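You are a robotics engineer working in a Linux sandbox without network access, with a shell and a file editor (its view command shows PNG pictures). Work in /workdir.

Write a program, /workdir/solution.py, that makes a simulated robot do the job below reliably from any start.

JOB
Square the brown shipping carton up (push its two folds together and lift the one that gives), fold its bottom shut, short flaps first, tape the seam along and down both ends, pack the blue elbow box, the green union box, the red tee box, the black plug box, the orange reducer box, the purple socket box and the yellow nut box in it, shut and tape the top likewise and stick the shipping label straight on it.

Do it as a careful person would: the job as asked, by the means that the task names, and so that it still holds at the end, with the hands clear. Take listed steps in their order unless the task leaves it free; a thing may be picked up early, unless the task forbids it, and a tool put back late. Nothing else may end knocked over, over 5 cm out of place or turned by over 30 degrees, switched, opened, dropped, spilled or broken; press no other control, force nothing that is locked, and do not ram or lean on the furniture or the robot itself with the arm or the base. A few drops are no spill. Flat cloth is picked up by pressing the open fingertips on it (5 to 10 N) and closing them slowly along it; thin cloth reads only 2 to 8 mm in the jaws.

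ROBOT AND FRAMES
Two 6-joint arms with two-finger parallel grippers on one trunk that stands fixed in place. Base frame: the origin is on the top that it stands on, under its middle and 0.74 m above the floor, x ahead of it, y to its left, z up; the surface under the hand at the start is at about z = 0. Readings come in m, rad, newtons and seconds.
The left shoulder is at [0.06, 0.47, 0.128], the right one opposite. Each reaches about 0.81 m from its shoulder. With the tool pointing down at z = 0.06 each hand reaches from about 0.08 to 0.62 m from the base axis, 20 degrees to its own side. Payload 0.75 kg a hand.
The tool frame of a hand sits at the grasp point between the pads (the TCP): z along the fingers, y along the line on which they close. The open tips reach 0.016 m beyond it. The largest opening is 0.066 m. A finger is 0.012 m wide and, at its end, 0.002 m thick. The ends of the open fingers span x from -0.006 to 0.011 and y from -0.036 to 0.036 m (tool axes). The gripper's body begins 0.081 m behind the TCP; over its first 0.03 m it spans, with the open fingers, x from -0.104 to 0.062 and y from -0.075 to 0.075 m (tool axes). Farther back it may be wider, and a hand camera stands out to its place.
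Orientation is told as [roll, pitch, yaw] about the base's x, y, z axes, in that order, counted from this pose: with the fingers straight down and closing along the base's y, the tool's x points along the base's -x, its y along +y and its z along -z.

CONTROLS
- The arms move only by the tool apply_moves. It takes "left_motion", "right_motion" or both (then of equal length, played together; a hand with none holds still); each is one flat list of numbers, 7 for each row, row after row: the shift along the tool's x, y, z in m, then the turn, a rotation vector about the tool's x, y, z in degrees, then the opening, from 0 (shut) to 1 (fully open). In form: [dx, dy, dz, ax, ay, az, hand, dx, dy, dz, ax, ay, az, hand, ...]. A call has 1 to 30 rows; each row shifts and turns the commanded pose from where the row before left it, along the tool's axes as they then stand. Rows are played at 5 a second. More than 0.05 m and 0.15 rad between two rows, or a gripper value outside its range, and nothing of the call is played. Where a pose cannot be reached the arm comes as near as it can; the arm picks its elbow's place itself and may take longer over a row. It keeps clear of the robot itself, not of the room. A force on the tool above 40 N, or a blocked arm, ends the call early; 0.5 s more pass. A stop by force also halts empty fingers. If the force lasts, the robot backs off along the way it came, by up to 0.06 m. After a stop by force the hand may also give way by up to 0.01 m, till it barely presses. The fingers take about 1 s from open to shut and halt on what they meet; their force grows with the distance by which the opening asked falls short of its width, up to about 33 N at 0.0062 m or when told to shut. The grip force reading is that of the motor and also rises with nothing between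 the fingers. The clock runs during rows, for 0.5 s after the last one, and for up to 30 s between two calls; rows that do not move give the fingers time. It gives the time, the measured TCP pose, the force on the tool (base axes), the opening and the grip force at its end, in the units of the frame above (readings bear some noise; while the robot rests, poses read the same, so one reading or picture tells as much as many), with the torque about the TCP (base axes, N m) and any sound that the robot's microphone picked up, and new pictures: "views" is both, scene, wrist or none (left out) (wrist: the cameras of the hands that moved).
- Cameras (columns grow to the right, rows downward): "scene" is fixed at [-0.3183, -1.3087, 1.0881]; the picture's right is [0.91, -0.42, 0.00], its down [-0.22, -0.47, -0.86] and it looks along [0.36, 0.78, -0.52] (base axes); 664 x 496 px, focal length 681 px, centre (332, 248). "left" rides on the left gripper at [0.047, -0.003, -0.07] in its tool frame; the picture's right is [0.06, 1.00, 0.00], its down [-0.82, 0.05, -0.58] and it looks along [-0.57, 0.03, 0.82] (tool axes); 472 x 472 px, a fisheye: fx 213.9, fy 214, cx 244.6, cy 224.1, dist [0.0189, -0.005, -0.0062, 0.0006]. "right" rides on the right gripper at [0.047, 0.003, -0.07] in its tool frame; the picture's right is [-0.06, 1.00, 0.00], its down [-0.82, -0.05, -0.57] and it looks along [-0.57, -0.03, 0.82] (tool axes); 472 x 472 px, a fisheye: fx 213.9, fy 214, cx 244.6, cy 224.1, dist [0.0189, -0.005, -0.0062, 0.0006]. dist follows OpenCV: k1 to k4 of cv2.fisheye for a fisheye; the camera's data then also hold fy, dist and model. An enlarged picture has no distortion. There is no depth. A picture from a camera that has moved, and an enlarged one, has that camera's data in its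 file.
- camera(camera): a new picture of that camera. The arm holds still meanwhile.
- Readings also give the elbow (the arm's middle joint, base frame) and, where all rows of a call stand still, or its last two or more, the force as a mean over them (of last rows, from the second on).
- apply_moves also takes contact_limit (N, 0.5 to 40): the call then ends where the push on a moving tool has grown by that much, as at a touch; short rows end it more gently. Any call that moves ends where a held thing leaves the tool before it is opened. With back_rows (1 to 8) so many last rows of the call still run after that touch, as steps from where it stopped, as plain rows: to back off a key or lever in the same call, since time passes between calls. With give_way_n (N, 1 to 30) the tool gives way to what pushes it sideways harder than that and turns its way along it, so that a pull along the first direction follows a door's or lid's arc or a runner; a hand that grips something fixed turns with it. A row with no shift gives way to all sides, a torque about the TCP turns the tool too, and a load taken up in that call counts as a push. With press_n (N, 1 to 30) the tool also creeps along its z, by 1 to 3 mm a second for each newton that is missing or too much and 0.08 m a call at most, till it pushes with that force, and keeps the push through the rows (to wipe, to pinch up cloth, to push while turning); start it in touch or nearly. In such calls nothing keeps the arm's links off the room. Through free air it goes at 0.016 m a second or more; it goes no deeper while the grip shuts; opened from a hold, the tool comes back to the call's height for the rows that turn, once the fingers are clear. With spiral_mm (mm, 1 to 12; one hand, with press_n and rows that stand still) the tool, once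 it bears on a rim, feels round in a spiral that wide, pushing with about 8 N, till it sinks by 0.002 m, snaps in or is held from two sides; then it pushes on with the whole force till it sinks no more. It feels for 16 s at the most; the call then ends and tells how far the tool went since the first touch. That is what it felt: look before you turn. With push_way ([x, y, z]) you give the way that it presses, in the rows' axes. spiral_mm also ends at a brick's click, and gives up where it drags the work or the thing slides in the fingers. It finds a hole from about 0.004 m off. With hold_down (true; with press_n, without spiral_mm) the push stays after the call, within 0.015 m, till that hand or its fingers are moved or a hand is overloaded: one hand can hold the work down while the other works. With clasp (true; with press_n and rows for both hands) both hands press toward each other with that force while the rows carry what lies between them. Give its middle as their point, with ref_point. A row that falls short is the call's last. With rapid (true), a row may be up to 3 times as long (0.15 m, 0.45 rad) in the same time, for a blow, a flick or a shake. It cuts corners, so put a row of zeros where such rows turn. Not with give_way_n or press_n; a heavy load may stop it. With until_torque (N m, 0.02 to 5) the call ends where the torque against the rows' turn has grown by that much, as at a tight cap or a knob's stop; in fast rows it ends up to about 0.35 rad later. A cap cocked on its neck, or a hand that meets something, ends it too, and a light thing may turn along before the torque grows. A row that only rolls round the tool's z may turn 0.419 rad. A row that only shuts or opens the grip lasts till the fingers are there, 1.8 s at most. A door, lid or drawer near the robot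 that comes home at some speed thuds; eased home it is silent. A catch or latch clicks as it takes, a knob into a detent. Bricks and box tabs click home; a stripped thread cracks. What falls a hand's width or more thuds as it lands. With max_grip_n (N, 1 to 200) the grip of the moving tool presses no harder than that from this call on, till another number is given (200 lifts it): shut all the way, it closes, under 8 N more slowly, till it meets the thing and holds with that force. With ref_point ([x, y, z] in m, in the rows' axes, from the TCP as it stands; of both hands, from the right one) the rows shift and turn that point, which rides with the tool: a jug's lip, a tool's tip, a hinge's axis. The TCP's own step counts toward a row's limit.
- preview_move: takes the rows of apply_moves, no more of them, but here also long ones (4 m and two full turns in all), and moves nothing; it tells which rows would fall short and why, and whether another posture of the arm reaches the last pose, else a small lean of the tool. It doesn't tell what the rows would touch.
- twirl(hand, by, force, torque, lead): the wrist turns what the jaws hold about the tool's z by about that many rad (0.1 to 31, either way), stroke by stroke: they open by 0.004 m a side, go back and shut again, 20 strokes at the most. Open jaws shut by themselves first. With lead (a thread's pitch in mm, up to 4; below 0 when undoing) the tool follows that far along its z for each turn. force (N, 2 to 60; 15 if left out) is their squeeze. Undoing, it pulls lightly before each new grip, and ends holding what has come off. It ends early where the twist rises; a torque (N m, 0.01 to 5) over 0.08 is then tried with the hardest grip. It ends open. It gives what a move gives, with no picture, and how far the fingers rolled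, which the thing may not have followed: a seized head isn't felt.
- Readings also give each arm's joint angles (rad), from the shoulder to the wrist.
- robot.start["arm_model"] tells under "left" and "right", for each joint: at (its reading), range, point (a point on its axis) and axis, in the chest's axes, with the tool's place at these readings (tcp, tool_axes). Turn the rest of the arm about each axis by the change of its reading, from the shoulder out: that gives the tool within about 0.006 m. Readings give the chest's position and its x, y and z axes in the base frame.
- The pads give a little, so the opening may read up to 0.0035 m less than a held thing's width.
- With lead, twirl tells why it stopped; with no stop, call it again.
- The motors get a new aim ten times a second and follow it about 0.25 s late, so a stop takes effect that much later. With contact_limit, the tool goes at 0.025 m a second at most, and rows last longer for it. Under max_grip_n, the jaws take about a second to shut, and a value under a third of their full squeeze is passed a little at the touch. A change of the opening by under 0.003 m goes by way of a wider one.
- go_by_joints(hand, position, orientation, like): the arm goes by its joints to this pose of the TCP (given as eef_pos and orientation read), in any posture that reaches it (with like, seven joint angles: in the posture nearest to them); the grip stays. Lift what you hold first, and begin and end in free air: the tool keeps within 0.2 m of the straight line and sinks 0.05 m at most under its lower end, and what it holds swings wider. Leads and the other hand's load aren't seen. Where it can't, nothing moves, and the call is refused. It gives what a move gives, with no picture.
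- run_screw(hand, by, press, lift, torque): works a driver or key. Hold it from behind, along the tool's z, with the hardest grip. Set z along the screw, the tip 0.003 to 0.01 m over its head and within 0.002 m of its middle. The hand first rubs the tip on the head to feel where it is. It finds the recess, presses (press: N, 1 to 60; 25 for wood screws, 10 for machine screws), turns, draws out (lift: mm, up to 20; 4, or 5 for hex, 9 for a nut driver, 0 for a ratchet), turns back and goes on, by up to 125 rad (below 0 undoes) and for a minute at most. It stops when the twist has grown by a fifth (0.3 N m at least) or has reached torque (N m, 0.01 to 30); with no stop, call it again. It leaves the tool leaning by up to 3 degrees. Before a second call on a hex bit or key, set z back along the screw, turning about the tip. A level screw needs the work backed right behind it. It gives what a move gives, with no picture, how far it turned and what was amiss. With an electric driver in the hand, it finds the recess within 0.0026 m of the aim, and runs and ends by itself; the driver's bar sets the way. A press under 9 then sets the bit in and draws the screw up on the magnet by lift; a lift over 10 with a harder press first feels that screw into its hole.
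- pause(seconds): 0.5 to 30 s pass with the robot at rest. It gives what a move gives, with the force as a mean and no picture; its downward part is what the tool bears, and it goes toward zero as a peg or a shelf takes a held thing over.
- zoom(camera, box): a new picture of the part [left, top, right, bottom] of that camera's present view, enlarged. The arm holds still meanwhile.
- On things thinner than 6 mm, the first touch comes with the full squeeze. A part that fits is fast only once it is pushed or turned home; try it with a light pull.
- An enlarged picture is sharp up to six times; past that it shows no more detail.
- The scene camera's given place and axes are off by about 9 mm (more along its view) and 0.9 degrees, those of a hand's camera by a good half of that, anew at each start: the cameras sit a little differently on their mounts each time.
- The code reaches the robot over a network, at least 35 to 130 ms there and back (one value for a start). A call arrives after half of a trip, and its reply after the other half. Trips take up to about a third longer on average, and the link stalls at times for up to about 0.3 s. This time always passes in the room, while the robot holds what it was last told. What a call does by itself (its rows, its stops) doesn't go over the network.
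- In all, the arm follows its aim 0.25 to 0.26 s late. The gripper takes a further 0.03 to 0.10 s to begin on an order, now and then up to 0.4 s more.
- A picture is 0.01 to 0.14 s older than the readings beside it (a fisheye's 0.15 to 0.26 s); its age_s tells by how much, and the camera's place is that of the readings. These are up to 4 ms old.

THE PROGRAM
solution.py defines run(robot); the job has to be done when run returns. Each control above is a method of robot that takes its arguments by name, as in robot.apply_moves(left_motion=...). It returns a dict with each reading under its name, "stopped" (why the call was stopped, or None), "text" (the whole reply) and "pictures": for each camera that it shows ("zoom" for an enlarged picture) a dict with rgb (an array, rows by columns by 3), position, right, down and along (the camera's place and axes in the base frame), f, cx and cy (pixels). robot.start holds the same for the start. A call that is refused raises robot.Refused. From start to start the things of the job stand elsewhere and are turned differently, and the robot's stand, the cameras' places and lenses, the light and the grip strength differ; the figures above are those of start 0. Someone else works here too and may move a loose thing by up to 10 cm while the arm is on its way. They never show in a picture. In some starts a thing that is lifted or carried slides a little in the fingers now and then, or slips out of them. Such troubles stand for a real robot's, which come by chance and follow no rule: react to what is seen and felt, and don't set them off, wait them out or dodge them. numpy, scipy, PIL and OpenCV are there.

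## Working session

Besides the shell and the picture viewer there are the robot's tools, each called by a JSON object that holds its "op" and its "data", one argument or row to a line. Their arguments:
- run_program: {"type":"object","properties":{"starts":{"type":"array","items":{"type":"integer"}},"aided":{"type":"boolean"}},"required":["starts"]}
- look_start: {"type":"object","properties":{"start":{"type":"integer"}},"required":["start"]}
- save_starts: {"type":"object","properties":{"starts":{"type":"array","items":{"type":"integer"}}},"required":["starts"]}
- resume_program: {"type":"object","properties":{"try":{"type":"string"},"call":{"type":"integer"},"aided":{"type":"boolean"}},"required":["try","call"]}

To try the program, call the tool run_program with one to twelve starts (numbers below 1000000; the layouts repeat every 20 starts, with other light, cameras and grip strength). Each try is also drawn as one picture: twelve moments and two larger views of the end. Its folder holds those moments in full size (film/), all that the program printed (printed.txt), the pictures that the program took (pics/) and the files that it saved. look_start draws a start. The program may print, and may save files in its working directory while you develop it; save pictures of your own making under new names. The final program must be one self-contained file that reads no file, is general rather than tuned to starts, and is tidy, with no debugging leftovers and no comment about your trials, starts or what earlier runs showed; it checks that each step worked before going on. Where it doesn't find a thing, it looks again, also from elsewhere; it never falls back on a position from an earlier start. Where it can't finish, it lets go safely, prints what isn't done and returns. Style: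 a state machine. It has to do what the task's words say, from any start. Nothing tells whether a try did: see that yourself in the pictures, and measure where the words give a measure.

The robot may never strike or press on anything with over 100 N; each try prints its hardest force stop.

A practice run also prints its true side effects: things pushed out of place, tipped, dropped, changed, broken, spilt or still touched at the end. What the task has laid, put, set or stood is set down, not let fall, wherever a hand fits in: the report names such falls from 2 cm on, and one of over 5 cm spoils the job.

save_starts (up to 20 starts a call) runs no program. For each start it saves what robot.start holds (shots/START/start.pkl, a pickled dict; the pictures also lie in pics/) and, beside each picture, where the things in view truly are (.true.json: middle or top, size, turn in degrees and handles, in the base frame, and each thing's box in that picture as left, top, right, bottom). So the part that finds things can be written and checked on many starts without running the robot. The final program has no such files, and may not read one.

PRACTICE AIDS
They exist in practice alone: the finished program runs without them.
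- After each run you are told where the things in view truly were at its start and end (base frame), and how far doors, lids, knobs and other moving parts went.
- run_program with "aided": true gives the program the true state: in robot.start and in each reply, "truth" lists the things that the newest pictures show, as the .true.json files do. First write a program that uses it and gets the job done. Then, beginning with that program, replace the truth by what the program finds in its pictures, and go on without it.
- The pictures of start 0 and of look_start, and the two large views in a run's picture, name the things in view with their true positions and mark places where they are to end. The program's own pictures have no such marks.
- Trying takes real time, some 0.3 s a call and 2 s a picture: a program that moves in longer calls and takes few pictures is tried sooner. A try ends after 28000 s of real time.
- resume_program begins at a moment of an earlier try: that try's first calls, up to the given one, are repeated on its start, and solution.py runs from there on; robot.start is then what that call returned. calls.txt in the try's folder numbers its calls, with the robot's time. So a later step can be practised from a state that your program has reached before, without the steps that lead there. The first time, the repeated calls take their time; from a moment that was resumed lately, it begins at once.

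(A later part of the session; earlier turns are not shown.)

```bash
cd /workdir && cat src/a_geometry.py src/c_things.py src/j_boxes.py; cat tmp/t6.py
```

```text
"""Set up, tape, pack, close and label a shipping carton with two arms.

The job is a state machine (class Job). It rests on three layers:
  Belief and Eyes  keep one Gaussian estimate of the things, the cameras' mounts and the
                   arms' reading errors, and refine it by fitting model edges to pictures;
  Arms             moves the true fingertips, and plans joint paths round all that is known;
  the skills       each do one piece of handwork and are checked by looking afterwards.
Lengths are in metres; angles in the skills are in degrees, elsewhere in radians.
"""
import collections
import contextlib
import itertools

import cv2
import numpy as np

cv2.setNumThreads(1)

DEG = np.pi / 180
X, Y, Z = np.eye(3)
FLAT = np.array([1.0, 1.0, 0.0])
HANDS = ("left", "right")
SIDE = {"left": 1, "right": -1}
OTHER = {"left": "right", "right": "left"}


class Trouble(Exception):
    """A step could not be done as planned; then names the state to go on from, if it is another one."""

    def __init__(self, text, then=None):
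        super().__init__(text)
        self.then = then


class Slipped(Trouble):
    """A thing has left the fingers."""

    def __init__(self, name):
        super().__init__(f"the {name} slipped out of the fingers")
        self.name = name


class NoWay(Trouble):
    """The arms cannot take the poses that a piece of work needs."""


class NoPath(Trouble):
    """The planner found no way between two postures."""


# ---------------------------------------------------------------- geometry

def norm(v):
    return float(np.linalg.norm(v))


def unit(v):
    v = np.asarray(v, float)
    return v / (np.linalg.norm(v, axis=-1, keepdims=True) + 1e-12)


def wrap(angle, period=2 * np.pi):
    return (angle + period / 2) % period - period / 2


def rot(vector):
    return cv2.Rodrigues(np.asarray(vector, float))[0]


def rotvec(R):
    return cv2.Rodrigues(np.ascontiguousarray(R))[0].ravel()


def turn(axis, angle):
    """Rotation about base axis 0, 1 or 2; an array of angles gives an array of matrices."""
    c, s = np.cos(angle), np.sin(angle)
    i, j = (axis + 1) % 3, (axis + 2) % 3
    R = np.zeros(np.shape(angle) + (3, 3))
    R[..., axis, axis] = 1
    R[..., i, i] = R[..., j, j] = c
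    R[..., j, i], R[..., i, j] = s, -s
    return R


def cross(a, b):
    return np.array([a[1] * b[2] - a[2] * b[1], a[2] * b[0] - a[0] * b[2], a[0] * b[1] - a[1] * b[0]])


def frame(z, y):
    """Tool axes with the fingers along z, closing as nearly as possible along y."""
    z = unit(z)
    y = unit(y - z * (y @ z))
    return np.column_stack([cross(y, z), y, z])


def heading(azimuth, pitch=0.0):
    """Unit vector of an azimuth and a downward pitch, both in degrees."""
    a, p = azimuth * DEG, pitch * DEG
    return np.array([np.cos(a) * np.cos(p), np.sin(a) * np.cos(p), -np.sin(p)])


def azimuth_of(v):
    return np.arctan2(v[1], v[0]) / DEG


def ramp(value, zero, one):
    return np.clip((value - zero) / (one - zero), 0, 1)


# ---------------------------------------------------------------- models of the things

class Solid:
    """A convex body between a lower and an upper outline, both counter-clockwise about its z."""

    def __init__(self, low, high, colour):
        low, high = np.array(low, float), np.array(high, float)
        k = len(low)
        i = np.arange(k)
        following = (i + 1) % k
        self.normals = np.vstack([unit(np.cross(low[following] - low, high - low)), -Z, Z])
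        self.offsets = (self.normals * np.vstack([low, low[0], high[0]])).sum(axis=1)
        self.corners = np.vstack([low, high])
        self.starts = np.vstack([low, low, high])
        self.ends = np.vstack([high, low[following], high[following]])
        self.faces = np.column_stack([np.r_[i, i, i], np.r_[(i - 1) % k, np.full(k, k), np.full(k, k + 1)]])
        self.drawn = np.ones(3 * k, bool)
        self.half = np.abs(self.corners).max(axis=0)
        self.colour = colour

    def hit(self, origin, rays):
        """How far each ray runs before it enters the solid (inf if it misses), and through which face."""
        slope = rays @ self.normals.T
        slope[np.abs(slope) < 1e-9] = 1e-9
        t = (self.offsets - self.normals @ origin) / slope
        entering = np.where(slope < 0, t, -np.inf)
        face = entering.argmax(axis=1)
        enter = entering[np.arange(len(rays)), face]
        leave = np.where(slope > 0, t, np.inf).min(axis=1)
        return np.where((enter < leave) & (enter > 0), enter, np.inf), face


def rectangle(x0, x1, y0, y1, z):
    return [(x0, y0, z), (x1, y0, z), (x1, y1, z), (x0, y1, z)]


def cuboid(x, y, z, colour, drawn=True):
    solid = Solid(*(rectangle(-x / 2, x / 2, -y / 2, y / 2, level) for level in (-z / 2, z / 2)), colour)
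    solid.drawn[:] = drawn
    return solid


def cylinder(radius, length, colour, sides=20):
    ring = radius * turn(2, np.arange(sides) * 2 * np.pi / sides)[:, :, 0]
    return Solid(ring - length / 2 * Z, ring + length / 2 * Z, colour)


def attitude(state):
    """Axes of a state that begins x, y, z, yaw, roll, pitch."""
    return turn(2, state[3]) @ turn(1, state[5]) @ turn(0, state[4])


def as_state(p, R):
    return np.r_[p, np.arctan2(R[1, 0], R[0, 0]), np.arctan2(R[2, 1], R[2, 2]), -np.arcsin(np.clip(R[2, 0], -1, 1))]


class Rigid:
    """Solids fixed to one another; the state is x, y, z, yaw, roll, pitch."""

    def __init__(self, *parts):
        self.solids = [solid for solid, _ in parts]
        self.places = np.array([place for _, place in parts], float)

    def place(self, state):
        R = attitude(state)
        return np.repeat(R[None], len(self.solids), axis=0), state[:3] + self.places @ R.T


LENGTH, WIDTH, CARD, FLAP = 0.22, 0.15, 0.004, 0.075
LONG_HINGE, SHORT_HINGE = 0.0507, 0.047
SKEW, UPPER, LOWER = 6, 7, 11
FRONT, RIGHT, BACK, LEFT = range(4)
ON_FLAPS, ON_BOTTOM, CARTON_FLOOR = LONG_HINGE + FLAP, LONG_HINGE + CARD / 2, 2 * CARD


class Carton:
    """Four hinged walls and eight flaps.

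    The state goes on with the angle between the front and the end walls, and the folds of the
    upper and the lower flaps (inward is positive) in the order front, right, back, left.
    The carton's x runs along the seam and its z toward the upper flaps.
    """

    def __init__(self):
        self.hinges = np.array([LONG_HINGE, SHORT_HINGE] * 2)
        walls = [cuboid(span, CARD, 2 * h, "card") for span, h in zip([LENGTH, WIDTH] * 2, self.hinges)]
        flaps = [cuboid(span, CARD, FLAP, "card") for span in [LENGTH, WIDTH - 0.006] * 2]
        self.solids = walls + flaps + flaps

    @staticmethod
    def folds(skew):
        across = WIDTH / 2 * np.array([np.cos(skew), np.sin(skew), 0])
        return np.array([i * LENGTH / 2 * X + j * across for i, j in ((-1, -1), (1, -1), (1, 1), (-1, 1))])

    def place(self, state):
        folds = self.folds(state[SKEW])
        following = folds[[1, 2, 3, 0]]
        along = unit(following - folds)
        inward = np.column_stack([-along[:, 1], along[:, 0], np.zeros(4)])
        middles = (folds + following) / 2 - CARD / 2 * inward
        axes, centres = [np.stack([along, inward, np.tile(Z, (4, 1))], axis=2)], [middles]
        for first, up in ((UPPER, 1), (LOWER, -1)):
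            c, s = np.cos(state[first:first + 4, None]), np.sin(state[first:first + 4, None])
            outward = c * up * Z + s * inward
            axes.append(np.stack([up * along, c * inward - s * up * Z, outward], axis=2))
            centres.append(middles + up * self.hinges[:, None] * Z + FLAP / 2 * outward)
        R = attitude(state)
        return R @ np.concatenate(axes), state[:3] + np.concatenate(centres) @ R.T


class Fingers:
    """A hand's two fingers in its tool frame; the state is the opening."""

    def __init__(self):
        self.solids = []
        for side in (1, -1):
            root, middle, end = ((x0, x1, *sorted((-0.001 * side, y * side))) for x0, x1, y in
                                 ((-0.022, 0.03, 0.055), (-0.008, 0.016, 0.021), (-0.0005, 0.009, 0.001)))
            front = Solid(rectangle(*middle, -0.02), rectangle(*end, 0.02), "black")
            rear = Solid(rectangle(*root, -0.025), rectangle(*middle, 0.025), "black")
            front.drawn[4:8] = rear.drawn[:] = False
            self.solids += [front, rear]

    @staticmethod
    def place(state):
        y = state[0] / 2 + 0.001
        return np.array([np.eye(3)] * 4), np.array([(0, s * y, TIP - back) for s in (1, -1) for back in (0.02, 0.065)])


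BOXES = ("blue", "green", "red", "black", "orange", "purple", "yellow")
BOX_SIZE = np.array([0.06, 0.042, 0.036])
FEEDER_SIZE, LABEL_ON_FEEDER = np.array([0.117, 0.1065, 0.073]), np.array([0, -0.026, 0.039])
LABEL_WIDTH, LABEL_LENGTH = 0.076, 0.114
ROLL, ROLLER = np.array([0.035, 0.0095, 0]), np.array([0.1415, -0.0495, 0])
ROLLER_RADIUS, GUN_WIDTH = 0.012, 0.058

MODELS = {name: Rigid((cuboid(*BOX_SIZE, name), (0, 0, 0))) for name in BOXES}
MODELS["carton"] = Carton()
MODELS["left fingers"] = MODELS["right fingers"] = Fingers()
FEEDER_BODY, SHEET = (cuboid(*FEEDER_SIZE, "slate"), (0, 0.0043, 0)), cuboid(LABEL_WIDTH, LABEL_LENGTH, 0.001, "paper")
MODELS["feeder"], MODELS["bare feeder"] = Rigid(FEEDER_BODY, (SHEET, LABEL_ON_FEEDER)), Rigid(FEEDER_BODY)
MODELS["label"] = Rigid((SHEET, (0, 0, 0)))
MODELS["leaflet"] = Rigid((cuboid(0.1, 0.42, 0.302, "", False), (0.05, 0, 0.156)),
                          (cuboid(0.001, 0.099, 0.067, "card"), (-0.001, -0.1025, 0.0505)),
                          (cuboid(0.001, 0.08, 0.045, "card", False), (-0.001, 0.1, 0.055)),
                          (cuboid(0.001, 0.05, 0.035, "card", False), (-0.001, 0.151, 0.224)))
MODELS["gun"] = Rigid((cuboid(0.131, 0.022, 0.032, "red"), (-0.088, -0.017, 0)),
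                      (cylinder(0.053, 0.048, "tape"), ROLL),
                      (cylinder(0.037, 0.054, "red"), ROLL),
                      (cylinder(ROLLER_RADIUS + 0.001, 0.049, "tape", 12), ROLLER),
                      (cylinder(ROLLER_RADIUS - 0.001, 0.052, "black", 12), ROLLER))

THINGS = ("carton", "gun", "feeder", "leaflet", *BOXES, "label", "bare feeder")
MASS = {"gun": 0.35, **dict.fromkeys(BOXES, 0.05)}
CARRIED_BALLS = {name: np.array([[-0.013, 0, 0, 0.029], [0.013, 0, 0, 0.029]]) for name in BOXES}
CARRIED_BALLS["label"] = np.array([[0, -0.025, -0.005, 0.04], [0, 0.015, -0.04, 0.045]])
CARRIED_BALLS["gun"] = np.array([[-0.138, -0.017, 0, 0.02], [-0.1, -0.017, 0, 0.02],
                                 *([*(ROLL + 0.024 * heading(azimuth)), 0.038] for azimuth in range(0, 360, 72)),
                                 [0.1, -0.025, 0, 0.028], *([*ROLLER[:2], z, 0.013] for z in (-0.016, 0.016))])


def fixture(centre, size, lean=0.0):
    return cuboid(*size, ""), turn(1, lean), np.array(centre, float)


POLE = [fixture((-0.082, 0, 0.36), (0.042, 0.042, 0.68), -0.273), fixture((0, 0, 0.045), (0.09, 0.09, 0.09))]
ARM_BASE = {h: [fixture(SHOULDER[h] - 0.043 * Z, (0.1, 0.1, 0.17)), fixture(SHOULDER[h] - 0.11 * Z, (0.19, 0.19, 0.036)),
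                fixture(SHOULDER[h] - [0.14, 0, 0.088], (0.14, 0.11, 0.08))] for h in HANDS}
FIXTURES = POLE + ARM_BASE["left"] + ARM_BASE["right"]


# ---------------------------------------------------------------- carrying the small boxes

IN_HAND = np.array([0.003, 0.002, 0.003, 3 * DEG, 3 * DEG, 3 * DEG])
SET_DOWN = np.array([0.003, 0.003, 0.0005, 4 * DEG, 0.002, 0.002])
OFF_CENTRE, FINGER_ROOM, LEANS = 0.008, 0.092, (0, 20, -20, 38, -38)


def plot(centre, yaw, length, width):
    """A rectangle of the bench, as a tall placed solid."""
    return cuboid(length, width, 1.0, ""), turn(2, yaw), np.asarray(centre[:3]) * FLAT


def rim(length, width, z, count=14):
    """Points round a level rectangle."""
    corners = np.array(rectangle(-length / 2, length / 2, -width / 2, width / 2, z))
    return np.vstack([np.linspace(a, b, count, endpoint=False) for a, b in zip(corners, np.roll(corners, -1, axis=0))])


def gaps_to(points, solids):
    """Distance of each point from the nearest of the placed solids' bounding boxes (negative inside)."""
    least = np.inf
    for solid, R, p in solids:
        outside = np.abs((np.atleast_2d(points) - p) @ R) - solid.half
        least = np.minimum(least, np.linalg.norm(np.maximum(outside, 0), axis=1) + np.minimum(outside.max(axis=1), 0))
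    return least


def stance(R):
    """For a box with axes R: which axis is upright, which is the shorter level one, and the axes set exactly level."""
    upright = int(np.abs(R[2]).argmax())
    up = R[:, upright] * np.sign(R[2, upright])
    tilt = cross(up, Z)
    return upright, 1 if upright == 2 else 2, rot(unit(tilt) * np.arcsin(norm(tilt))) @ R


class Carrying(Surveying):
    def holding(self, name, p, R, opening=0.0):
        """The pose of the hand that brings the thing it holds to a place."""
        state = self.belief[name]
        tool_R = R @ attitude(state).T
        return Pose(p - tool_R @ state[:3], tool_R, opening)

    def box_grip(self, name, side, lean, opening):
        p, R = self.belief.pose(name)
        upright, narrow, level = stance(R)
        down = frame(-Z, side * level[:, narrow])
        tool_R = down @ turn(1, lean * DEG)
        point = p + (BOX_SIZE[upright] / 2 - 0.002 - abs(lean) * 0.0002) * Z - OFF_CENTRE * down[:, 0]
        return {"hover": [Pose(point - 0.06 * tool_R[:, 2], tool_R, opening)],
                "down": [Pose(point - 0.03 * tool_R[:, 2], tool_R, opening), Pose(point, tool_R, opening)],
                "lift": [Pose(point + 0.06 * Z, tool_R, 0.0)]}

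    def box_grips(self, leans):
        return [(abs(lean) / 40 + 30 * (FULL_OPENING - opening), side, lean, opening)
                for side in (1, -1) for lean in leans for opening in (FULL_OPENING, 0.056)]

    def can_grip(self, name, leans=(0,), least=0.004):
        options = self.options(lambda _, *variant: self.box_grip(name, *variant), {"left": self.box_grips(leans)})
        return bool(self.arms.rate("left", options["left"], Room(self.arms, "left", touch=[name], other=False), least))

    def box_dragging(self, hand, name, shift, flip, azimuth, pitch):
        p, R = self.belief.pose(name)
        tool_R = rolled(frame(heading(azimuth, pitch), heading(azimuth + 90)), flip)
        top = p + BOX_SIZE[stance(R)[0]] / 2 * Z - 0.006 * unit(shift)

        def at(share, z):
            return tip_pose(top + share * shift + z * Z, tool_R, 0.018)

        return {"hover": [at(0, 0.045)], "down": [at(0, 0.015), at(0, 0.002)], "drag": [at(1, 0.002)], "leave": [at(1, 0.05)]}

    def drag_box(self, name):
        """Draw a box that cannot be gripped where it lies out into the open, with the fingertips on its top."""
        arms, belief = self.arms, self.belief
        p = belief.pose(name)[0]
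        solids = belief.solids([n for n in belief.things() if n in THINGS and n != name]) + FIXTURES
        shifts = []
        for length, azimuth in itertools.product((0.05, 0.08, 0.11, 0.15), range(0, 360, 20)):
            shift = length * heading(azimuth)
            gaps, reach = gaps_to(p + np.linspace(0, 1, 6)[:, None] * shift, solids), norm((p + shift - SHOULDER["left"]) * FLAT)
            if gaps.min() > min(gaps[0], 0.04) - 0.002:
                shifts.append((length + 4 * max(0, abs(reach - 0.37) - 0.14) + 8 * max(0, 0.06 - gaps[-1]), shift))
        variants = [(2 * cost + abs(pitch - 60) / 150, name, shift, flip, azimuth, pitch)
                    for cost, shift in sorted(shifts, key=lambda s: s[0])[:3]
                    for flip in (0, 1) for azimuth in range(0, 360, 30) for pitch in (70, 55, 42)]
        if not variants:
            raise Trouble(f"the {name} box is hemmed in")
        script = self.prepare(name, self.box_dragging, {"left": variants})
        script.run("down")
        self.bear_down(["left"], 0.003)
        shift = script.variants["left"][1]
        belief.loosen(name, [0.01, 0.01, 0, 15 * DEG])
        belief[name][:3] += shift
        arms.follow(step=0.008, left=[Pose(arms.pose("left").p + shift)])
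        script.run("leave", step=0.02)
        self.eyes.tumbled.add(name)
        self.inspect(name, ["left"], pitch=70)

    def take_box_aside(self, name, needed):
        """Move a box to where it is out of the way and can be gripped from straight above."""
        if name not in self.belief.holder:
            if not self.can_grip(name, LEANS):
                return self.drag_box(name)
            self.pick_box(name, LEANS)
        self.park_box(name, needed)

    def pick_box(self, name, leans=(0,), hand="left"):
        arms, belief = self.arms, self.belief
        if name in self.eyes.unsure:
            self.inspect(name, [hand])
        script = self.prepare(name, lambda _, *variant: self.box_grip(name, *variant), {hand: self.box_grips(leans)})
        size = BOX_SIZE[stance(belief.pose(name)[1])[1]]
        script.run("down", step=0.015, slack=0.007)
        arms.grip(**{hand: 0.0})
        if not size - 0.007 < arms.width(hand) < size + 0.003:
            arms.grip(**{hand: FULL_OPENING})
            self.eyes.unsure.add(name)
            self.eyes.tumbled.add(name)
            raise Trouble(f"the {name} box was missed")
        arms.hold(name, hand, IN_HAND)
        script.run("lift", step=0.02)
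        self.check_held(name)

    def check_held(self, name):
        """See how a thing sits in the fingers now."""
        self.belief.loosen(name, IN_HAND * [1, 0.2, 1, 0.3, 0.3, 3])
        self.eyes.study([self.eyes.look(self.belief.holder[name])])

    def box_placing(self, name, spot, R):
        """Stages that set the held box down with its middle over a spot, turned as R."""
        hand = self.belief.holder[name]
        place = self.holding(name, spot + (BOX_SIZE[stance(R)[0]] / 2 + 0.002) * Z, R)
        opened = min(FULL_OPENING, self.arms.width(hand) + 0.013)
        return {"hover": [Pose(place.p + 0.085 * Z, place.R, 0.0)],
                "down": [Pose(place.p + 0.02 * Z, place.R, 0.0), place],
                "open": [Pose(place.p, place.R, opened)] * 2,
                "leave": [Pose(place.p + 0.085 * Z, place.R, opened)]}

    def free_spots(self, name, needed):
        """Places (x, y, azimuth) for a box, off the needed plots and with room for the fingers; snug ones come first."""
        belief = self.belief
        places = np.array(list(itertools.product(np.arange(0.04, 0.58, 0.015), np.arange(0.1, 0.545, 0.015), range(0, 180, 30))))
        reach = np.linalg.norm(places[:, :2] - SHOULDER["left"][:2], axis=1)
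        places, reach = (values[(reach > 0.2) & (reach < 0.52)] for values in (places, reach))
        others = [n for n in belief.things() if n in THINGS and n != name]
        solids = belief.solids(others) + FIXTURES
        for other in set(others) & set(BOXES):
            p, R = belief.pose(other)
            needed = needed + [plot(p, azimuth_of(R[:, stance(R)[1]]) * DEG, FINGER_ROOM, 0.03)]

        def room(points, solids):
            spread = points @ turn(2, places[:, 2] * DEG).transpose(0, 2, 1) + (places * FLAT)[:, None]
            return gaps_to(spread.reshape(-1, 3), solids).reshape(len(places), -1).min(axis=1)

        gap = np.minimum(room(rim(*BOX_SIZE[:2], 0.02, 3), solids + needed), room(rim(0.03, FINGER_ROOM, 0.02, 3), solids))
        moved = np.linalg.norm(places[:, :2] - belief.pose(name)[0][:2], axis=1)
        cost = 0.2 * moved + 2 * np.abs(gap - 0.012) + 2 * np.maximum(np.abs(reach - 0.35) - 0.1, 0)
        return [places[i] for i in np.argsort(cost) if gap[i] > 0.007]

    def park_box(self, name, needed):
        """Set the held box down on the bench, where it is out of the way and easy to take up again."""
        hand = self.belief.holder[name]
        _, narrow, level = stance(self.belief.pose(name)[1])
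        level = turn(2, (90 - azimuth_of(level[:, narrow])) * DEG) @ level

        def maker(_, place, turned):
            return self.box_placing(name, place * FLAT, turn(2, (place[2] + turned) * DEG) @ level)

        def easy_to_take(place):
            with self.belief.supposing():
                self.belief.let_go(name, SET_DOWN)
                self.belief[name][:] = as_state(place * FLAT + BOX_SIZE[stance(level)[0]] / 2 * Z, turn(2, place[2] * DEG) @ level)
                return self.can_grip(name, least=0.008)

        places = self.free_spots(name, needed)[:400]
        for first in range(0, len(places), 10):
            variants = {hand: [(0.01 * k, place, turned) for k, place in enumerate(filter(easy_to_take, places[first:first + 10]))
                               for turned in (0, 180)]}
            if not variants[hand] or self.score(maker, variants) == -1:
                continue
            choices = self.arms.choose(self.options(maker, variants), other=False)
            self.go(choices)
            self.check_held(name)
            script = self.script(maker, {hand: choices[hand].option[2]})
            script.run("down", step=0.015)
            self.set_free(name)
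            script.run("open", "leave", step=0.025)
            self.eyes.study([self.eyes.look(hand)])
            return
        raise Trouble(f"there is no room for the {name} box")

    def set_free(self, name, floor=0.0):
        """The held box will now rest level on the floor under it."""
        self.belief.let_go(name, SET_DOWN)
        p, R = self.belief.pose(name)
        upright, _, level = stance(R)
        self.belief.set(name, as_state(p * FLAT + (floor + BOX_SIZE[upright] / 2) * Z, level @ turn(1, 1e-3)), SET_DOWN)

    def lay_down(self, name, hand):
        """Lower a held thing onto whatever is under it, and let go."""
        pose, balls = self.arms.pose(hand), self.arms.balls(hand)[LOAD]
        solids = self.belief.solids([n for n in self.belief.things() if n in THINGS and n not in self.belief.holder])
        drop = min(min(ball[2], cast(ball[:3], -Z[None], solids)[0][0]) - ball[3] for ball in balls)
        self.arms.follow(step=0.01, must=False, **{hand: [Pose(pose.p - max(0, drop) * Z)]})
        self.belief.let_go(name, JUST_FOUND)
        self.arms.grip(**{hand: FULL_OPENING})
        self.withdraw(hand)

    def box_gap(self, name, plots):
        p, R = self.belief.pose(name)
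        return gaps_to(p + MODELS[name].solids[0].corners @ R.T, plots).min()

    def clear_boxes(self, needed):
        """Carry away every box that lies on the needed plots."""
        for _ in range(2 * len(BOXES)):
            name = self.belief.held_by("left")
            if name is None:
                loose = [n for n in BOXES if n not in self.packed]
                in_the_way = [n for n in loose if self.box_gap(n, needed) < 0.002]
                if not in_the_way:
                    return
                name = max(in_the_way, key=lambda n: self.belief[n][1])
            self.take_box_aside(name, needed)
        raise Trouble("the bench does not get clear")


exec(open('/workdir/dev/mocklib.py').read())
from scipy.optimize import least_squares
Q,B,data=pickle.load(open('/workdir/tmp/guard.pkl','rb')); S=SHOULDER['left']
B=B[:,UPPER_BALLS:]
def cyl(B,cx,r,top):
    d=np.stack([np.linalg.norm(B[...,:2]-S[:2]-[cx,0],axis=-1)-r,B[...,2]-top],-1)
    return np.linalg.norm(np.maximum(d,0),axis=-1)+np.minimum(d.max(-1),0)
def f(x,full=False):
    rad=B[...,3].copy(); rad[:,:7]+=x[5]; rad[:,15:]+=x[6]
    g=np.minimum(cyl(B,x[4],x[0],x[1]),cyl(B,x[4],x[2],x[3]))-rad-x[7]
    return g if full else g.min(1)
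best=min((least_squares(f,np.array([0.1,0.04,0.06,0.14,0,0,0,0.01])+np.random.normal(size=8)*0.012,loss='soft_l1',f_scale=0.004) for _ in range(30)),key=lambda r:r.cost)
print(mm(best.x),np.percentile(mm(best.fun),[0,2,10,25,50,75,90,98,100])); g=f(best.x,True)
for i in np.argsort(-best.fun)[:10]:
    q,p,R=data[i]; loc=turn(2,-q[0]); print('r%3d z%3d'%(mm(norm((p-S)*FLAT)),mm(p[2])),'az%4.0f'%azimuth_of(p-S),'zax',(loc@R[:,2]).round(1),'xax',(loc@R[:,0]).round(1),mm(best.fun[i]),g[i].argmin()+3)
print(collections.Counter(g.argmin(1)+3))
```

```bash
cd /workdir && python3 tmp/t6.py; cat src/h_handwork.py src/i_survey.py src/o_packing.py src/y_job.py
```

```text
[ 262  192  241  241   -1   13   -4 -145] [-21.   -12.76  -7.    -3.     1.     2.     6.    11.    20.  ]
r146 z100 az -35 zax [-0.7  0.5 -0.6] xax [-0.7 -0.4  0.6] 20 15
r170 z 34 az -99 zax [ 0.  0. -1.] xax [ 0.8 -0.6  0. ] 13 12
r130 z100 az -49 zax [-0.3  0.2 -0.9] xax [-0.9  0.1  0.3] 12 15
r114 z100 az   3 zax [-0.3  0.2 -0.9] xax [-0.9 -0.4  0.2] 11 10
r226 z 34 az  14 zax [ 0.2 -0.6 -0.8] xax [-0.6 -0.7  0.3] 11 13
r138 z100 az -98 zax [ 0.  0. -1.] xax [ 0.7 -0.7  0. ] 11 11
r170 z 34 az -14 zax [-0.5  0.7 -0.6] xax [-0.9 -0.4  0.3] 11 17
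r114 z100 az -42 zax [-0.1 -0.3 -0.9] xax [-0.8  0.6 -0.1] 10 14
r186 z 34 az  12 zax [-0.3  0.7 -0.6] xax [-0.9 -0.4  0. ] 10 22
r146 z100 az -92 zax [-0.3  0.2 -0.9] xax [-0.7  0.6  0.3] 10 15
Counter({np.int64(12): 33, np.int64(16): 31, np.int64(13): 25, np.int64(14): 24, np.int64(10): 22, np.int64(17): 20, np.int64(15): 19, np.int64(11): 18, np.int64(22): 8, np.int64(9): 6, np.int64(25): 3, np.int64(18): 2, np.int64(24): 1, np.int64(19): 1})
# ---------------------------------------------------------------- what all the skills share

BENCH_MIDDLE = np.array([0.3, 0.0, 0.0])


def vantage(target, azimuth, pitch, distance, roll=0.0, opening=FULL_OPENING):
    """The pose from which a hand's camera sees a point just clear of the fingers."""
    sight = heading(azimuth, pitch)
    R = rot(sight * roll * DEG) @ frame(sight, heading(azimuth + 90)) @ turn(1, 15 * DEG)
    return Pose(target - distance * sight - R @ CAMERA_AT["left"], R, opening)


def rolled(R, flip):
    return R @ HALF_ROLL if flip else R


class Script:
    """Named stages of poses for one or both hands."""

    def __init__(self, arms, stages, variants):
        self.arms, self.stages, self.variants = arms, stages, variants

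    def run(self, *names, step=0.012, slack=None, must=True):
        """Play stages; slack is how far a hand may be held back at the end of each before it counts as jammed."""
        for name in names:
            paths = {h: stages[name] for h, stages in self.stages.items() if stages.get(name)}
            self.arms.follow(step=step, must=must, **paths)
            if slack and max(norm(self.arms.held_back(h)) for h in paths) > slack:
                raise Trouble(f"a hand jammed at '{name}'")


class Handwork:
    def __init__(self, robot):
        self.robot, self.belief = robot, Belief()
        self.arms = Arms(robot, self.belief)
        self.eyes = Eyes(robot, self.arms)

    def open_to(self, openings):
        changed = {h: opening for h, opening in openings.items()
                   if abs(opening - self.arms.opening[h]) > 0.001 and not self.belief.held_by(h)}
        if changed:
            self.arms.grip(**changed)

    def go(self, choices):
        """Travel to the first poses of the choices. An idle arm that is in the way steps aside."""
        self.open_to({h: choice.option[1][0].opening for h, choice in choices.items()})
        pace = 0.6 if "gun" in self.belief.holder or "label" in self.belief.holder else 1.0
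        goals = {h: choice.start for h, choice in choices.items()}
        for h, choice in choices.items():
            if OTHER[h] not in choices:
                room = Room(self.arms, h)
                if ball_gaps(room.balls(choice.postures, choice.openings), room.other).min() < 0.05:
                    self.rest(OTHER[h])
        try:
            self.arms.travel(pace, **goals)
        except NoPath:
            self.rest(*HANDS)
            self.arms.travel(pace, **goals)

    def rest(self, *hands):
        """Bring hands out of the way, each over its own side of the bench."""
        for h in hands:
            spots = [(0.01 * k, [Pose(np.array([x, y * SIDE[h], z]), turn(1, -lean * DEG) @ FINGERS_DOWN, self.arms.opening[h])])
                     for k, (z, x, y, lean) in enumerate(itertools.product((0.24, 0.3), (0.36, 0.3), (0.42, 0.36), (20, 45)))]
            choice = self.arms.choose({h: spots}, other=False)[h]
            self.arms.travel(0.6 if self.belief.held_by(h) else 1.0, **{h: choice.start})

    def face(self, target, hands, attempt=0, distance=0.3, pitch=45):
        """Turn hand cameras on a point, from another side at each attempt."""
        options = {}
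        for h in hands:
            bearing = azimuth_of(target - SHOULDER[h]) + (0, 30, -30, 55)[attempt % 4] * SIDE[h]
            options[h] = [(abs(aside) / 200 + abs(steeper) / 150 + abs(share - 1),
                           [vantage(target, bearing + aside, min(88, pitch + steeper), share * distance)])
                          for aside in (0, -25, 25, -55, 55) for steeper in (0, 15, -15, 35) for share in (1, 0.8, 1.2)]
        self.go(self.arms.choose(options, other=False))

    def glance(self, name, hands, guesses=()):
        """Look at a thing from where the hands are, and with the scene camera."""
        radius = 0.24 if name in ("carton", "gun") else 0.14
        views = [self.eyes.look(h) for h in hands] + [self.eyes.close_up(self.belief.pose(name)[0], radius)]
        return self.eyes.study(views, guesses=guesses)

    def inspect(self, name, hands=HANDS, guesses=(), pitch=45):
        """Step back and look a thing over; if it does not show, look from elsewhere."""
        for attempt in range(4):
            target = self.belief.pose(name)[0]
            self.face(target + 0.3 * target[2] * Z, hands, attempt, pitch=pitch)
            match = self.glance(name, hands, guesses)
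            if match.confirms(name):
                return match
            self.eyes.tumbled.add(name)
            if name != "carton" and attempt and self.search(name):
                return self.glance(name, hands)
        raise Trouble(f"the {name} is not to be seen")

    def search(self, name):
        """Look the whole bench over for a thing."""
        spots = [np.array([x, y, 0.0]) for y in (0.38, 0.15, -0.2, -0.42) for x in (0.08, 0.25, 0.48)]
        usual = self.belief.pose(name)[0] if name in self.belief else np.array([0.3, 0.35 if name in BOXES else -0.3, 0])
        if self.seen(name, "scene"):
            return True
        for spot in sorted(spots, key=lambda spot: norm(spot - usual)):
            hand = "left" if spot[1] > 0 else "right"
            hand = OTHER[hand] if self.belief.held_by(hand) else hand
            try:
                self.face(spot, [hand], pitch=60)
            except Trouble:
                continue
            if self.seen(name, hand):
                return True
        return False

    def seen(self, name, camera):
        views = [self.eyes.look(camera)]
        return self.eyes.seek(name, views) and self.eyes.study(views).confirms(name)

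    def options(self, maker, variants):
        """Options for Arms.choose from a maker of stages; the two hands' stages are padded to equal length."""
        made = {h: [(cost, maker(h, *variant), variant) for cost, *variant in variants[h]] for h in variants}
        samples = [made[h][0][1] for h in made]
        lengths = {name: max(len(stages.get(name, ())) for stages in samples) for name in max(samples, key=len)}

        def flatten(stages):
            poses = []
            for name, length in lengths.items():
                poses += stages.get(name, [])
                poses += poses[-1:] * (length - len(stages.get(name, ())))
            return poses

        return {h: [(cost, flatten(stages), variant) for cost, stages, variant in made[h]] for h in made}

    def score(self, maker, variants, ignore=(), touch=()):
        """How well the best of the variants suits the arms; -1 if none does."""
        try:
            return min(choice.score for choice in self.arms.choose(self.options(maker, variants), ignore, touch, False).values())
        except Trouble:
            return -1

    def easiest(self, maker, alternatives, ignore=(), touch=()):
        return max(alternatives, key=lambda variants: self.score(maker, variants, ignore, touch))

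    def script(self, maker, variants):
        return Script(self.arms, {h: maker(h, *variant) for h, variant in variants.items()}, variants)

    def prepare(self, name, maker, variants, ignore=(), touch=None):
        """Choose how the hands work on a thing, go to the first poses, and aim anew after a last look.

        The maker gives a hand's stages for a variant; variants lists (cost, *variant) for each hand.
        """
        for _ in range(4):
            choices = self.arms.choose(self.options(maker, variants), ignore, touch or [name], other=False)
            self.go(choices)
            self.glance(name, list(variants))
            if name in self.eyes.unsure:
                self.inspect(name, list(variants))
                continue
            script = self.script(maker, {h: choice.option[2] for h, choice in choices.items()})
            if all(steps_between(choice.option[1][0], script.stages[h]["hover"][0], 0.02, 8 * DEG) == 1
                   for h, choice in choices.items()):
                return script
        raise Trouble(f"the {name} does not stay in one place")

    def withdraw(self, hand, distance=0.07):
        """Draw a hand back from whatever it is at, by the first way that the arm can go."""
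        pose = self.arms.pose(hand)
        back = -pose.R[:, 2]
        ways = (Z, back + 0.7 * Z) if self.belief.held_by(hand) else (back + 0.7 * Z, Z, back)
        for share, way in itertools.product((1, 0.5), ways):
            try:
                return self.arms.follow(must=False, **{hand: [Pose(pose.p + share * distance * unit(way))]})
            except Trouble:
                continue
        return False

    def bear_down(self, hands, depth, least=0.012):
        """Lower fingertips that are near a surface until their aim lies this deep in it."""
        for _ in range(4):
            lacking = {h: depth - self.arms.held_back(h)[2] for h in hands}
            if max(abs(value) for value in lacking.values()) < 0.0013:
                return
            self.arms.follow(step=0.004, **{h: [Pose(self.arms.pose(h).p - np.clip(value, -least, least) * Z)]
                                            for h, value in lacking.items()})


# ---------------------------------------------------------------- the first look round

WANTED = ("carton", "gun", "feeder", "leaflet", *BOXES)


class Surveying(Handwork):
    """Finds all the things, and learns the arms' reading errors by viewing them from varied postures."""

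    def find_missing(self, view):
        for name in WANTED:
            if name not in self.belief or name in self.eyes.unsure:
                self.eyes.seek(name, [view])

    def take_stock(self, camera):
        view = self.eyes.look(camera)
        if "carton" not in self.belief:
            self.eyes.seek("carton", [view])
        over_bench = camera in HANDS and self.belief.tool(camera)[1][2, 2] < -0.85
        if "carton" in self.belief:
            self.eyes.study([view], fingers=over_bench)
        self.find_missing(view)
        return view

    def find_side_wall(self, view):
        """The left elbow may swing out as far as the foot of the wall, where the bright bench ends."""
        across = np.arange(0.5, 0.76, 0.002)
        pixels = view.pixels(np.array([[(x, y, 0) for y in across] for x in np.linspace(0.2, 0.6, 11)]))
        bright = view.sample(pixels).mean(axis=2) > 0.55
        ends = [np.flatnonzero(row[:-12] & ~np.convolve(row, np.ones(12), "valid")[1:].astype(bool) & shown[12:])
                for row, shown in zip(bright, view.shows(pixels))]
        feet = np.array([across[end[0]] for end in ends if len(end)])
        if len(feet) >= 6 and (np.abs(feet - np.median(feet)) < 0.008).sum() >= 6:
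            self.arms.walls[1] = np.median(feet) - 0.002

    def varied_postures(self, hand, target, count):
        """Postures that all show a point and differ as much as possible, in a short order."""
        rng, bearing = self.arms.rng, azimuth_of(target - SHOULDER[hand])
        options = [(0, [vantage(target + rng.uniform(-0.06, 0.06, 3) * FLAT, bearing + rng.uniform(-80, 80),
                                rng.uniform(32, 80), rng.uniform(0.24, 0.32), rng.uniform(-150, 150))]) for _ in range(150)]
        usable = [c.start for c in self.arms.rate(hand, options, Room(self.arms, hand)) if c.score > 0.85]
        picked = [self.arms.posture(hand)]
        weights = np.array([2.5, 2.5, 2, 0.8, 1.3, 0.5])
        for _ in range(min(count, len(usable))):
            picked.append(max(usable, key=lambda q: min(norm(weights * (q - other)) for other in picked)))
        tours = ([picked[0], *order, picked[0]] for order in itertools.permutations(picked[1:]))
        return min(tours, key=lambda tour: np.abs(np.diff(tour, axis=0)).max(axis=1).sum())[1:-1]

    def survey(self):
        arms, belief, eyes = self.arms, self.belief, self.eyes
        for camera in ("scene", *HANDS):
            eyes.view(camera, self.robot.start["pictures"][camera])
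        arms.keep_out = [fixture((0.4, 0, 0), (0.7, 1.4, 0.2)), fixture((0.58, 0.03, 0.15), (0.2, 0.6, 0.3))]
        self.open_to(dict.fromkeys(HANDS, FULL_OPENING))
        self.rest(*HANDS)
        self.find_missing(eyes.close_up(BENCH_MIDDLE, 0.45))
        for hand in HANDS:
            for attempt in range(4):
                middle = belief["carton"][:3] * FLAT if "carton" in belief else BENCH_MIDDLE
                self.face(middle + 0.06 * SIDE[hand] * Y, [hand], attempt, pitch=75)
                self.take_stock(hand)
                if "carton" in belief and "carton" not in eyes.unsure:
                    break
            else:
                raise Trouble("the carton is not to be seen")
            for q in self.varied_postures(hand, belief["carton"][:3] * FLAT, 5):
                try:
                    arms.travel(**{hand: q})
                except NoPath:
                    continue
                self.take_stock(hand)
            for x, y in ((0.1, 0.26), (0.25, 0.36), (0.44, 0.33))[hand == "right":]:
                self.face(np.array([x, y * SIDE[hand], 0]), [hand], pitch=75)
                view = self.take_stock(hand)
                if hand == "left":
                    self.find_side_wall(view)
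            self.rest(hand)
        eyes.study([eyes.close_up(BENCH_MIDDLE, 0.4)])
        for name in WANTED:
            if name not in belief and not self.search(name) and name != "leaflet":
                raise Trouble(f"the {name} is not to be seen")
        arms.keep_out = [] if "leaflet" in belief else arms.keep_out[1:]


# ---------------------------------------------------------------- packing

SLOTS = [(s, w) for w in (-0.033, 0.033) for s in (0.028, -0.028)]


class Packing(Turning):
    def in_carton(self, name):
        return name not in self.belief.holder and name not in self.eyes.unsure and self.eyes.over_carton(self.belief.pose(name)[0])

    def level_at(self, s, w):
        """The height of what lies in the carton under a box that is set down here."""
        site = self.site("left")
        points = site.point(s, w, 0) * FLAT + rim(0.03, 0.046, 1.0, 3) @ site.R.T
        solids = self.belief.solids(self.packed)
        return max([CARTON_FLOOR] + [1 - cast(point, -Z[None], solids)[0][0] for point in points if solids])

    def packing(self, hand, name, slot, lean, righted):
        """Boxes go in across the seam, with the hand's camera over the nearer long wall."""
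        site, (s, w) = self.site("left"), slot
        down = frame(-Z, np.sign(w) * site.R[:, 0])
        held = down @ attitude(self.belief[name])
        _, narrow, level = stance(held)
        level = turn(2, wrap(azimuth_of(site.R[:, 0]) - azimuth_of(level[:, narrow]), 180) * DEG) @ level
        spot = site.point(s, w, 0) * FLAT
        outward = cross(unit((spot - SHOULDER[hand]) * FLAT), Z) * DEG
        R = rot(lean * outward) @ rot(righted * rotvec(level @ held.T)) @ held
        place = self.holding(name, spot + (self.level_at(s, w) + np.abs(R[2]) @ BOX_SIZE / 2 + 0.003) * Z, R)
        opened = min(FULL_OPENING, self.arms.width(hand) + 0.012)
        hover = Pose(site.middle * FLAT + 0.235 * Z, rot((22 + lean / 2) * outward) @ place.R, 0.0)
        above = Pose(place.p * FLAT + 0.145 * Z, rot((4 + lean / 2) * outward) @ place.R, 0.0)
        return {"hover": [hover], "above": [above, Pose(place.p + 0.03 * Z, place.R, 0.0)], "down": [place],
                "open": [place._replace(opening=opened)] * 2,
                "leave": [above._replace(opening=opened), hover._replace(opening=opened)]}

    def pack_box(self, name):
        belief = self.belief
        if name not in belief.holder:
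            if name in self.eyes.unsure:
                return self.inspect(name, ["left"])
            if not self.can_grip(name):
                return self.take_box_aside(name, self.carton_plots())
            self.pick_box(name)
        levels = [self.level_at(*slot) for slot in SLOTS]
        variants = [(20 * (level - min(levels)) + 0.02 * k + lean / 30 + 0.5 * (1 - righted), name, slot, lean, righted)
                    for k, (slot, level) in enumerate(zip(SLOTS, levels)) if level < min(levels) + 0.02
                    for lean in (0, 5, 10, 15) for righted in (1, 0.5, 0)]
        belief.loosen(name, IN_HAND * [1, 0.2, 1, 0.3, 0.3, 3])
        script = self.prepare("carton", self.packing, {"left": variants}, touch=["carton", *self.packed])
        floor = self.level_at(*script.variants["left"][1])
        script.run("above", step=0.02, slack=0.012)
        script.run("down", step=0.012)
        self.set_free(name, floor)
        script.run("open", "leave", step=0.025)
        if not self.eyes.study([self.eyes.look("left")]).confirms(name):
            self.inspect(name, ["left"], pitch=80)

    def carton_plots(self):
        state = self.belief["carton"]
        return [plot(state, state[3], LENGTH + 0.14, WIDTH + 0.24)]


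# ---------------------------------------------------------------- the job

class Job(Labelling):
    """A state machine: each state does one step, checks it, and names the next state."""

    TRIES = 5
    ROUNDS = collections.defaultdict(lambda: 8, fold=16, recover=60)

    def __init__(self, robot):
        super().__init__(robot)
        self.state = self.resumed = "survey"
        self.failures, self.rounds = collections.Counter(), collections.Counter()
        self.side, self.taped, self.dropped = "bottom", set(), set()
        self.packed, self.goal_place = self.eyes.stowed, WORK_PLACE
        self.gun_home = self.gun_left_at = None
        self.cramped = False
        self.open_steps = ["square the carton", "fold the bottom", "tape the bottom", "pack the boxes",
                           "fold the top", "tape the top", "stick the label on"]

    def tick_off(self, step):
        if step in self.open_steps:
            self.open_steps.remove(step)

    def do_survey(self):
        self.survey()
        return "make_room"

    def do_make_room(self):
        self.goal_place = self.best_place(("fold", "tape"), False, boxes=())
        self.make_room()
        return "square"

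    def do_square(self):
        if self.belief["carton"][SKEW] < SQUARE_ENOUGH * DEG:
            self.square()
        return "stand_up"

    def do_stand_up(self):
        if abs(self.belief["carton"][4]) > 10 * DEG:
            self.stand_up()
        self.tick_off("square the carton")
        return "fold"

    def do_fold(self):
        if self.folded():
            self.tick_off(f"fold the {self.side}")
            self.suit_carton_to("tape")
            return "take_gun"
        self.suit_carton_to("fold", "tape")
        self.fold_next()
        return "fold"

    def do_take_gun(self):
        self.pick_gun()
        return "return_gun" if self.side in self.taped else "tape"

    def do_tape(self):
        if "gun" not in self.belief.holder:
            return "take_gun"
        self.tape()
        self.taped.add(self.side)
        return "return_gun"

    def do_return_gun(self):
        if "gun" not in self.belief.holder:
            return "take_gun"
        self.put_gun_back()
        return "check_tape" if self.side in self.taped else "fold"

    def do_check_tape(self):
        if self.tape_holds():
            self.tick_off(f"tape the {self.side}")
        elif self.failures[self.task()] < 2:
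            self.taped.discard(self.side)
            self.eyes.sealed = False
            raise Trouble("the tape has gaps", then="fold")
        return "turn_over" if self.side == "bottom" else "take_label"

    def do_turn_over(self):
        if not self.upright():
            self.goal_place = self.best_place(("fold", "tape"), True)
            self.carry_carton((1, -1))
            return "turn_over"
        self.side, self.eyes.sealed = "top", False
        self.eyes.floors = (0, CARTON_FLOOR, CARTON_FLOOR + BOX_SIZE[2])
        return "splay"

    def do_splay(self):
        self.suit_carton_to("fold", "tape")
        self.bend_long(-85, SPLAYED, hold=10)
        if self.folds()[0].max() > -30:
            raise Trouble("the long flaps do not stay open")
        self.rest("right")
        return "pack"

    def do_pack(self):
        name = next((name for name in BOXES if name not in self.packed), None)
        if name is None:
            self.tick_off("pack the boxes")
            self.belief.absent.update(BOXES)
            return "fold"
        if not self.in_carton(name):
            self.pack_box(name)
        if self.in_carton(name):
            self.packed.append(name)
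        return "pack"

    def do_take_label(self):
        self.pick_label()
        return "stick_label"

    def do_stick_label(self):
        self.stick_label()
        return "finish"

    def do_finish(self):
        self.rest(*HANDS)
        self.inspect("label")
        self.tick_off("stick the label on")
        self.rest(*HANDS)
        return "done"

    def do_recover(self):
        """Get the hands clear after trouble, and doubt what they may have pushed."""
        if "carton" in self.belief:
            self.belief.loosen("carton", carton_noise(0.005, 3))
            self.eyes.unsure.add("carton")
        for h in HANDS:
            if not self.belief.held_by(h) and self.arms.width(h) > self.arms.opening[h] + 0.0015:
                self.arms.grip(**{h: min(FULL_OPENING, self.arms.width(h) + 0.015)})
        for h in HANDS:
            if Room(self.arms, h).gaps(self.arms.posture(h))[0] < 0.02:
                self.withdraw(h)
        return self.resumed

    def do_give_up(self):
        """Lay down what the hands hold, and take them away."""
        for hand in HANDS:
            with contextlib.suppress(Trouble, self.robot.Refused):
                if self.belief.held_by(hand) == "gun":
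                    self.put_gun_back()
                elif self.belief.held_by(hand) in BOXES:
                    self.park_box(self.belief.held_by(hand), self.carton_plots())
            with contextlib.suppress(Trouble, self.robot.Refused):
                if self.belief.held_by(hand):
                    self.lay_down(self.belief.held_by(hand), hand)
        for hand in HANDS:
            with contextlib.suppress(Trouble, self.robot.Refused):
                self.rest(hand)
        return "done"

    def task(self):
        return self.state, self.side, len(self.packed)

    def lose(self, name):
        """A thing has fallen; it may lie anywhere, any way up."""
        self.belief.let_go(name, JUST_FOUND)
        self.belief[name][2] = min(self.belief[name][2], 0.03)
        self.dropped.add(name)
        self.eyes.unsure.add(name)
        self.eyes.tumbled.add(name)

    def after(self, trouble):
        """The state that follows trouble."""
        print(f"{self.state}: {trouble}")
        if isinstance(trouble, Slipped):
            self.lose(trouble.name)
        if self.state == "recover":
            return self.resumed
        self.cramped = isinstance(trouble, NoWay) and self.state in ("fold", "splay", "tape")
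        self.failures[self.task()] += 1
        if self.failures[self.task()] >= self.TRIES:
            self.resumed = "give_up"
        elif self.state == "tape" and "gun" in self.belief.holder:
            self.resumed = "return_gun"
        else:
            self.resumed = getattr(trouble, "then", None) or self.state
        return "recover"

    def step(self):
        self.rounds[self.task()] += 1
        if self.rounds[self.task()] > self.ROUNDS[self.state]:
            self.state = "give_up"
        try:
            if "carton" in self.eyes.unsure and self.state not in ("survey", "recover", "return_gun", "give_up"):
                self.inspect("carton", [h for h in HANDS if not self.belief.held_by(h)], self.eyes.doubts)
            self.state = getattr(self, "do_" + self.state)()
        except (Trouble, self.robot.Refused) as trouble:
            self.state = self.after(trouble)

    def run(self):
        while self.state != "done":
            self.step()
        print("Not done: " + ", ".join(self.open_steps) if self.open_steps else "The carton is packed, sealed and labelled.")


def run(robot):
    Job(robot).run()
```

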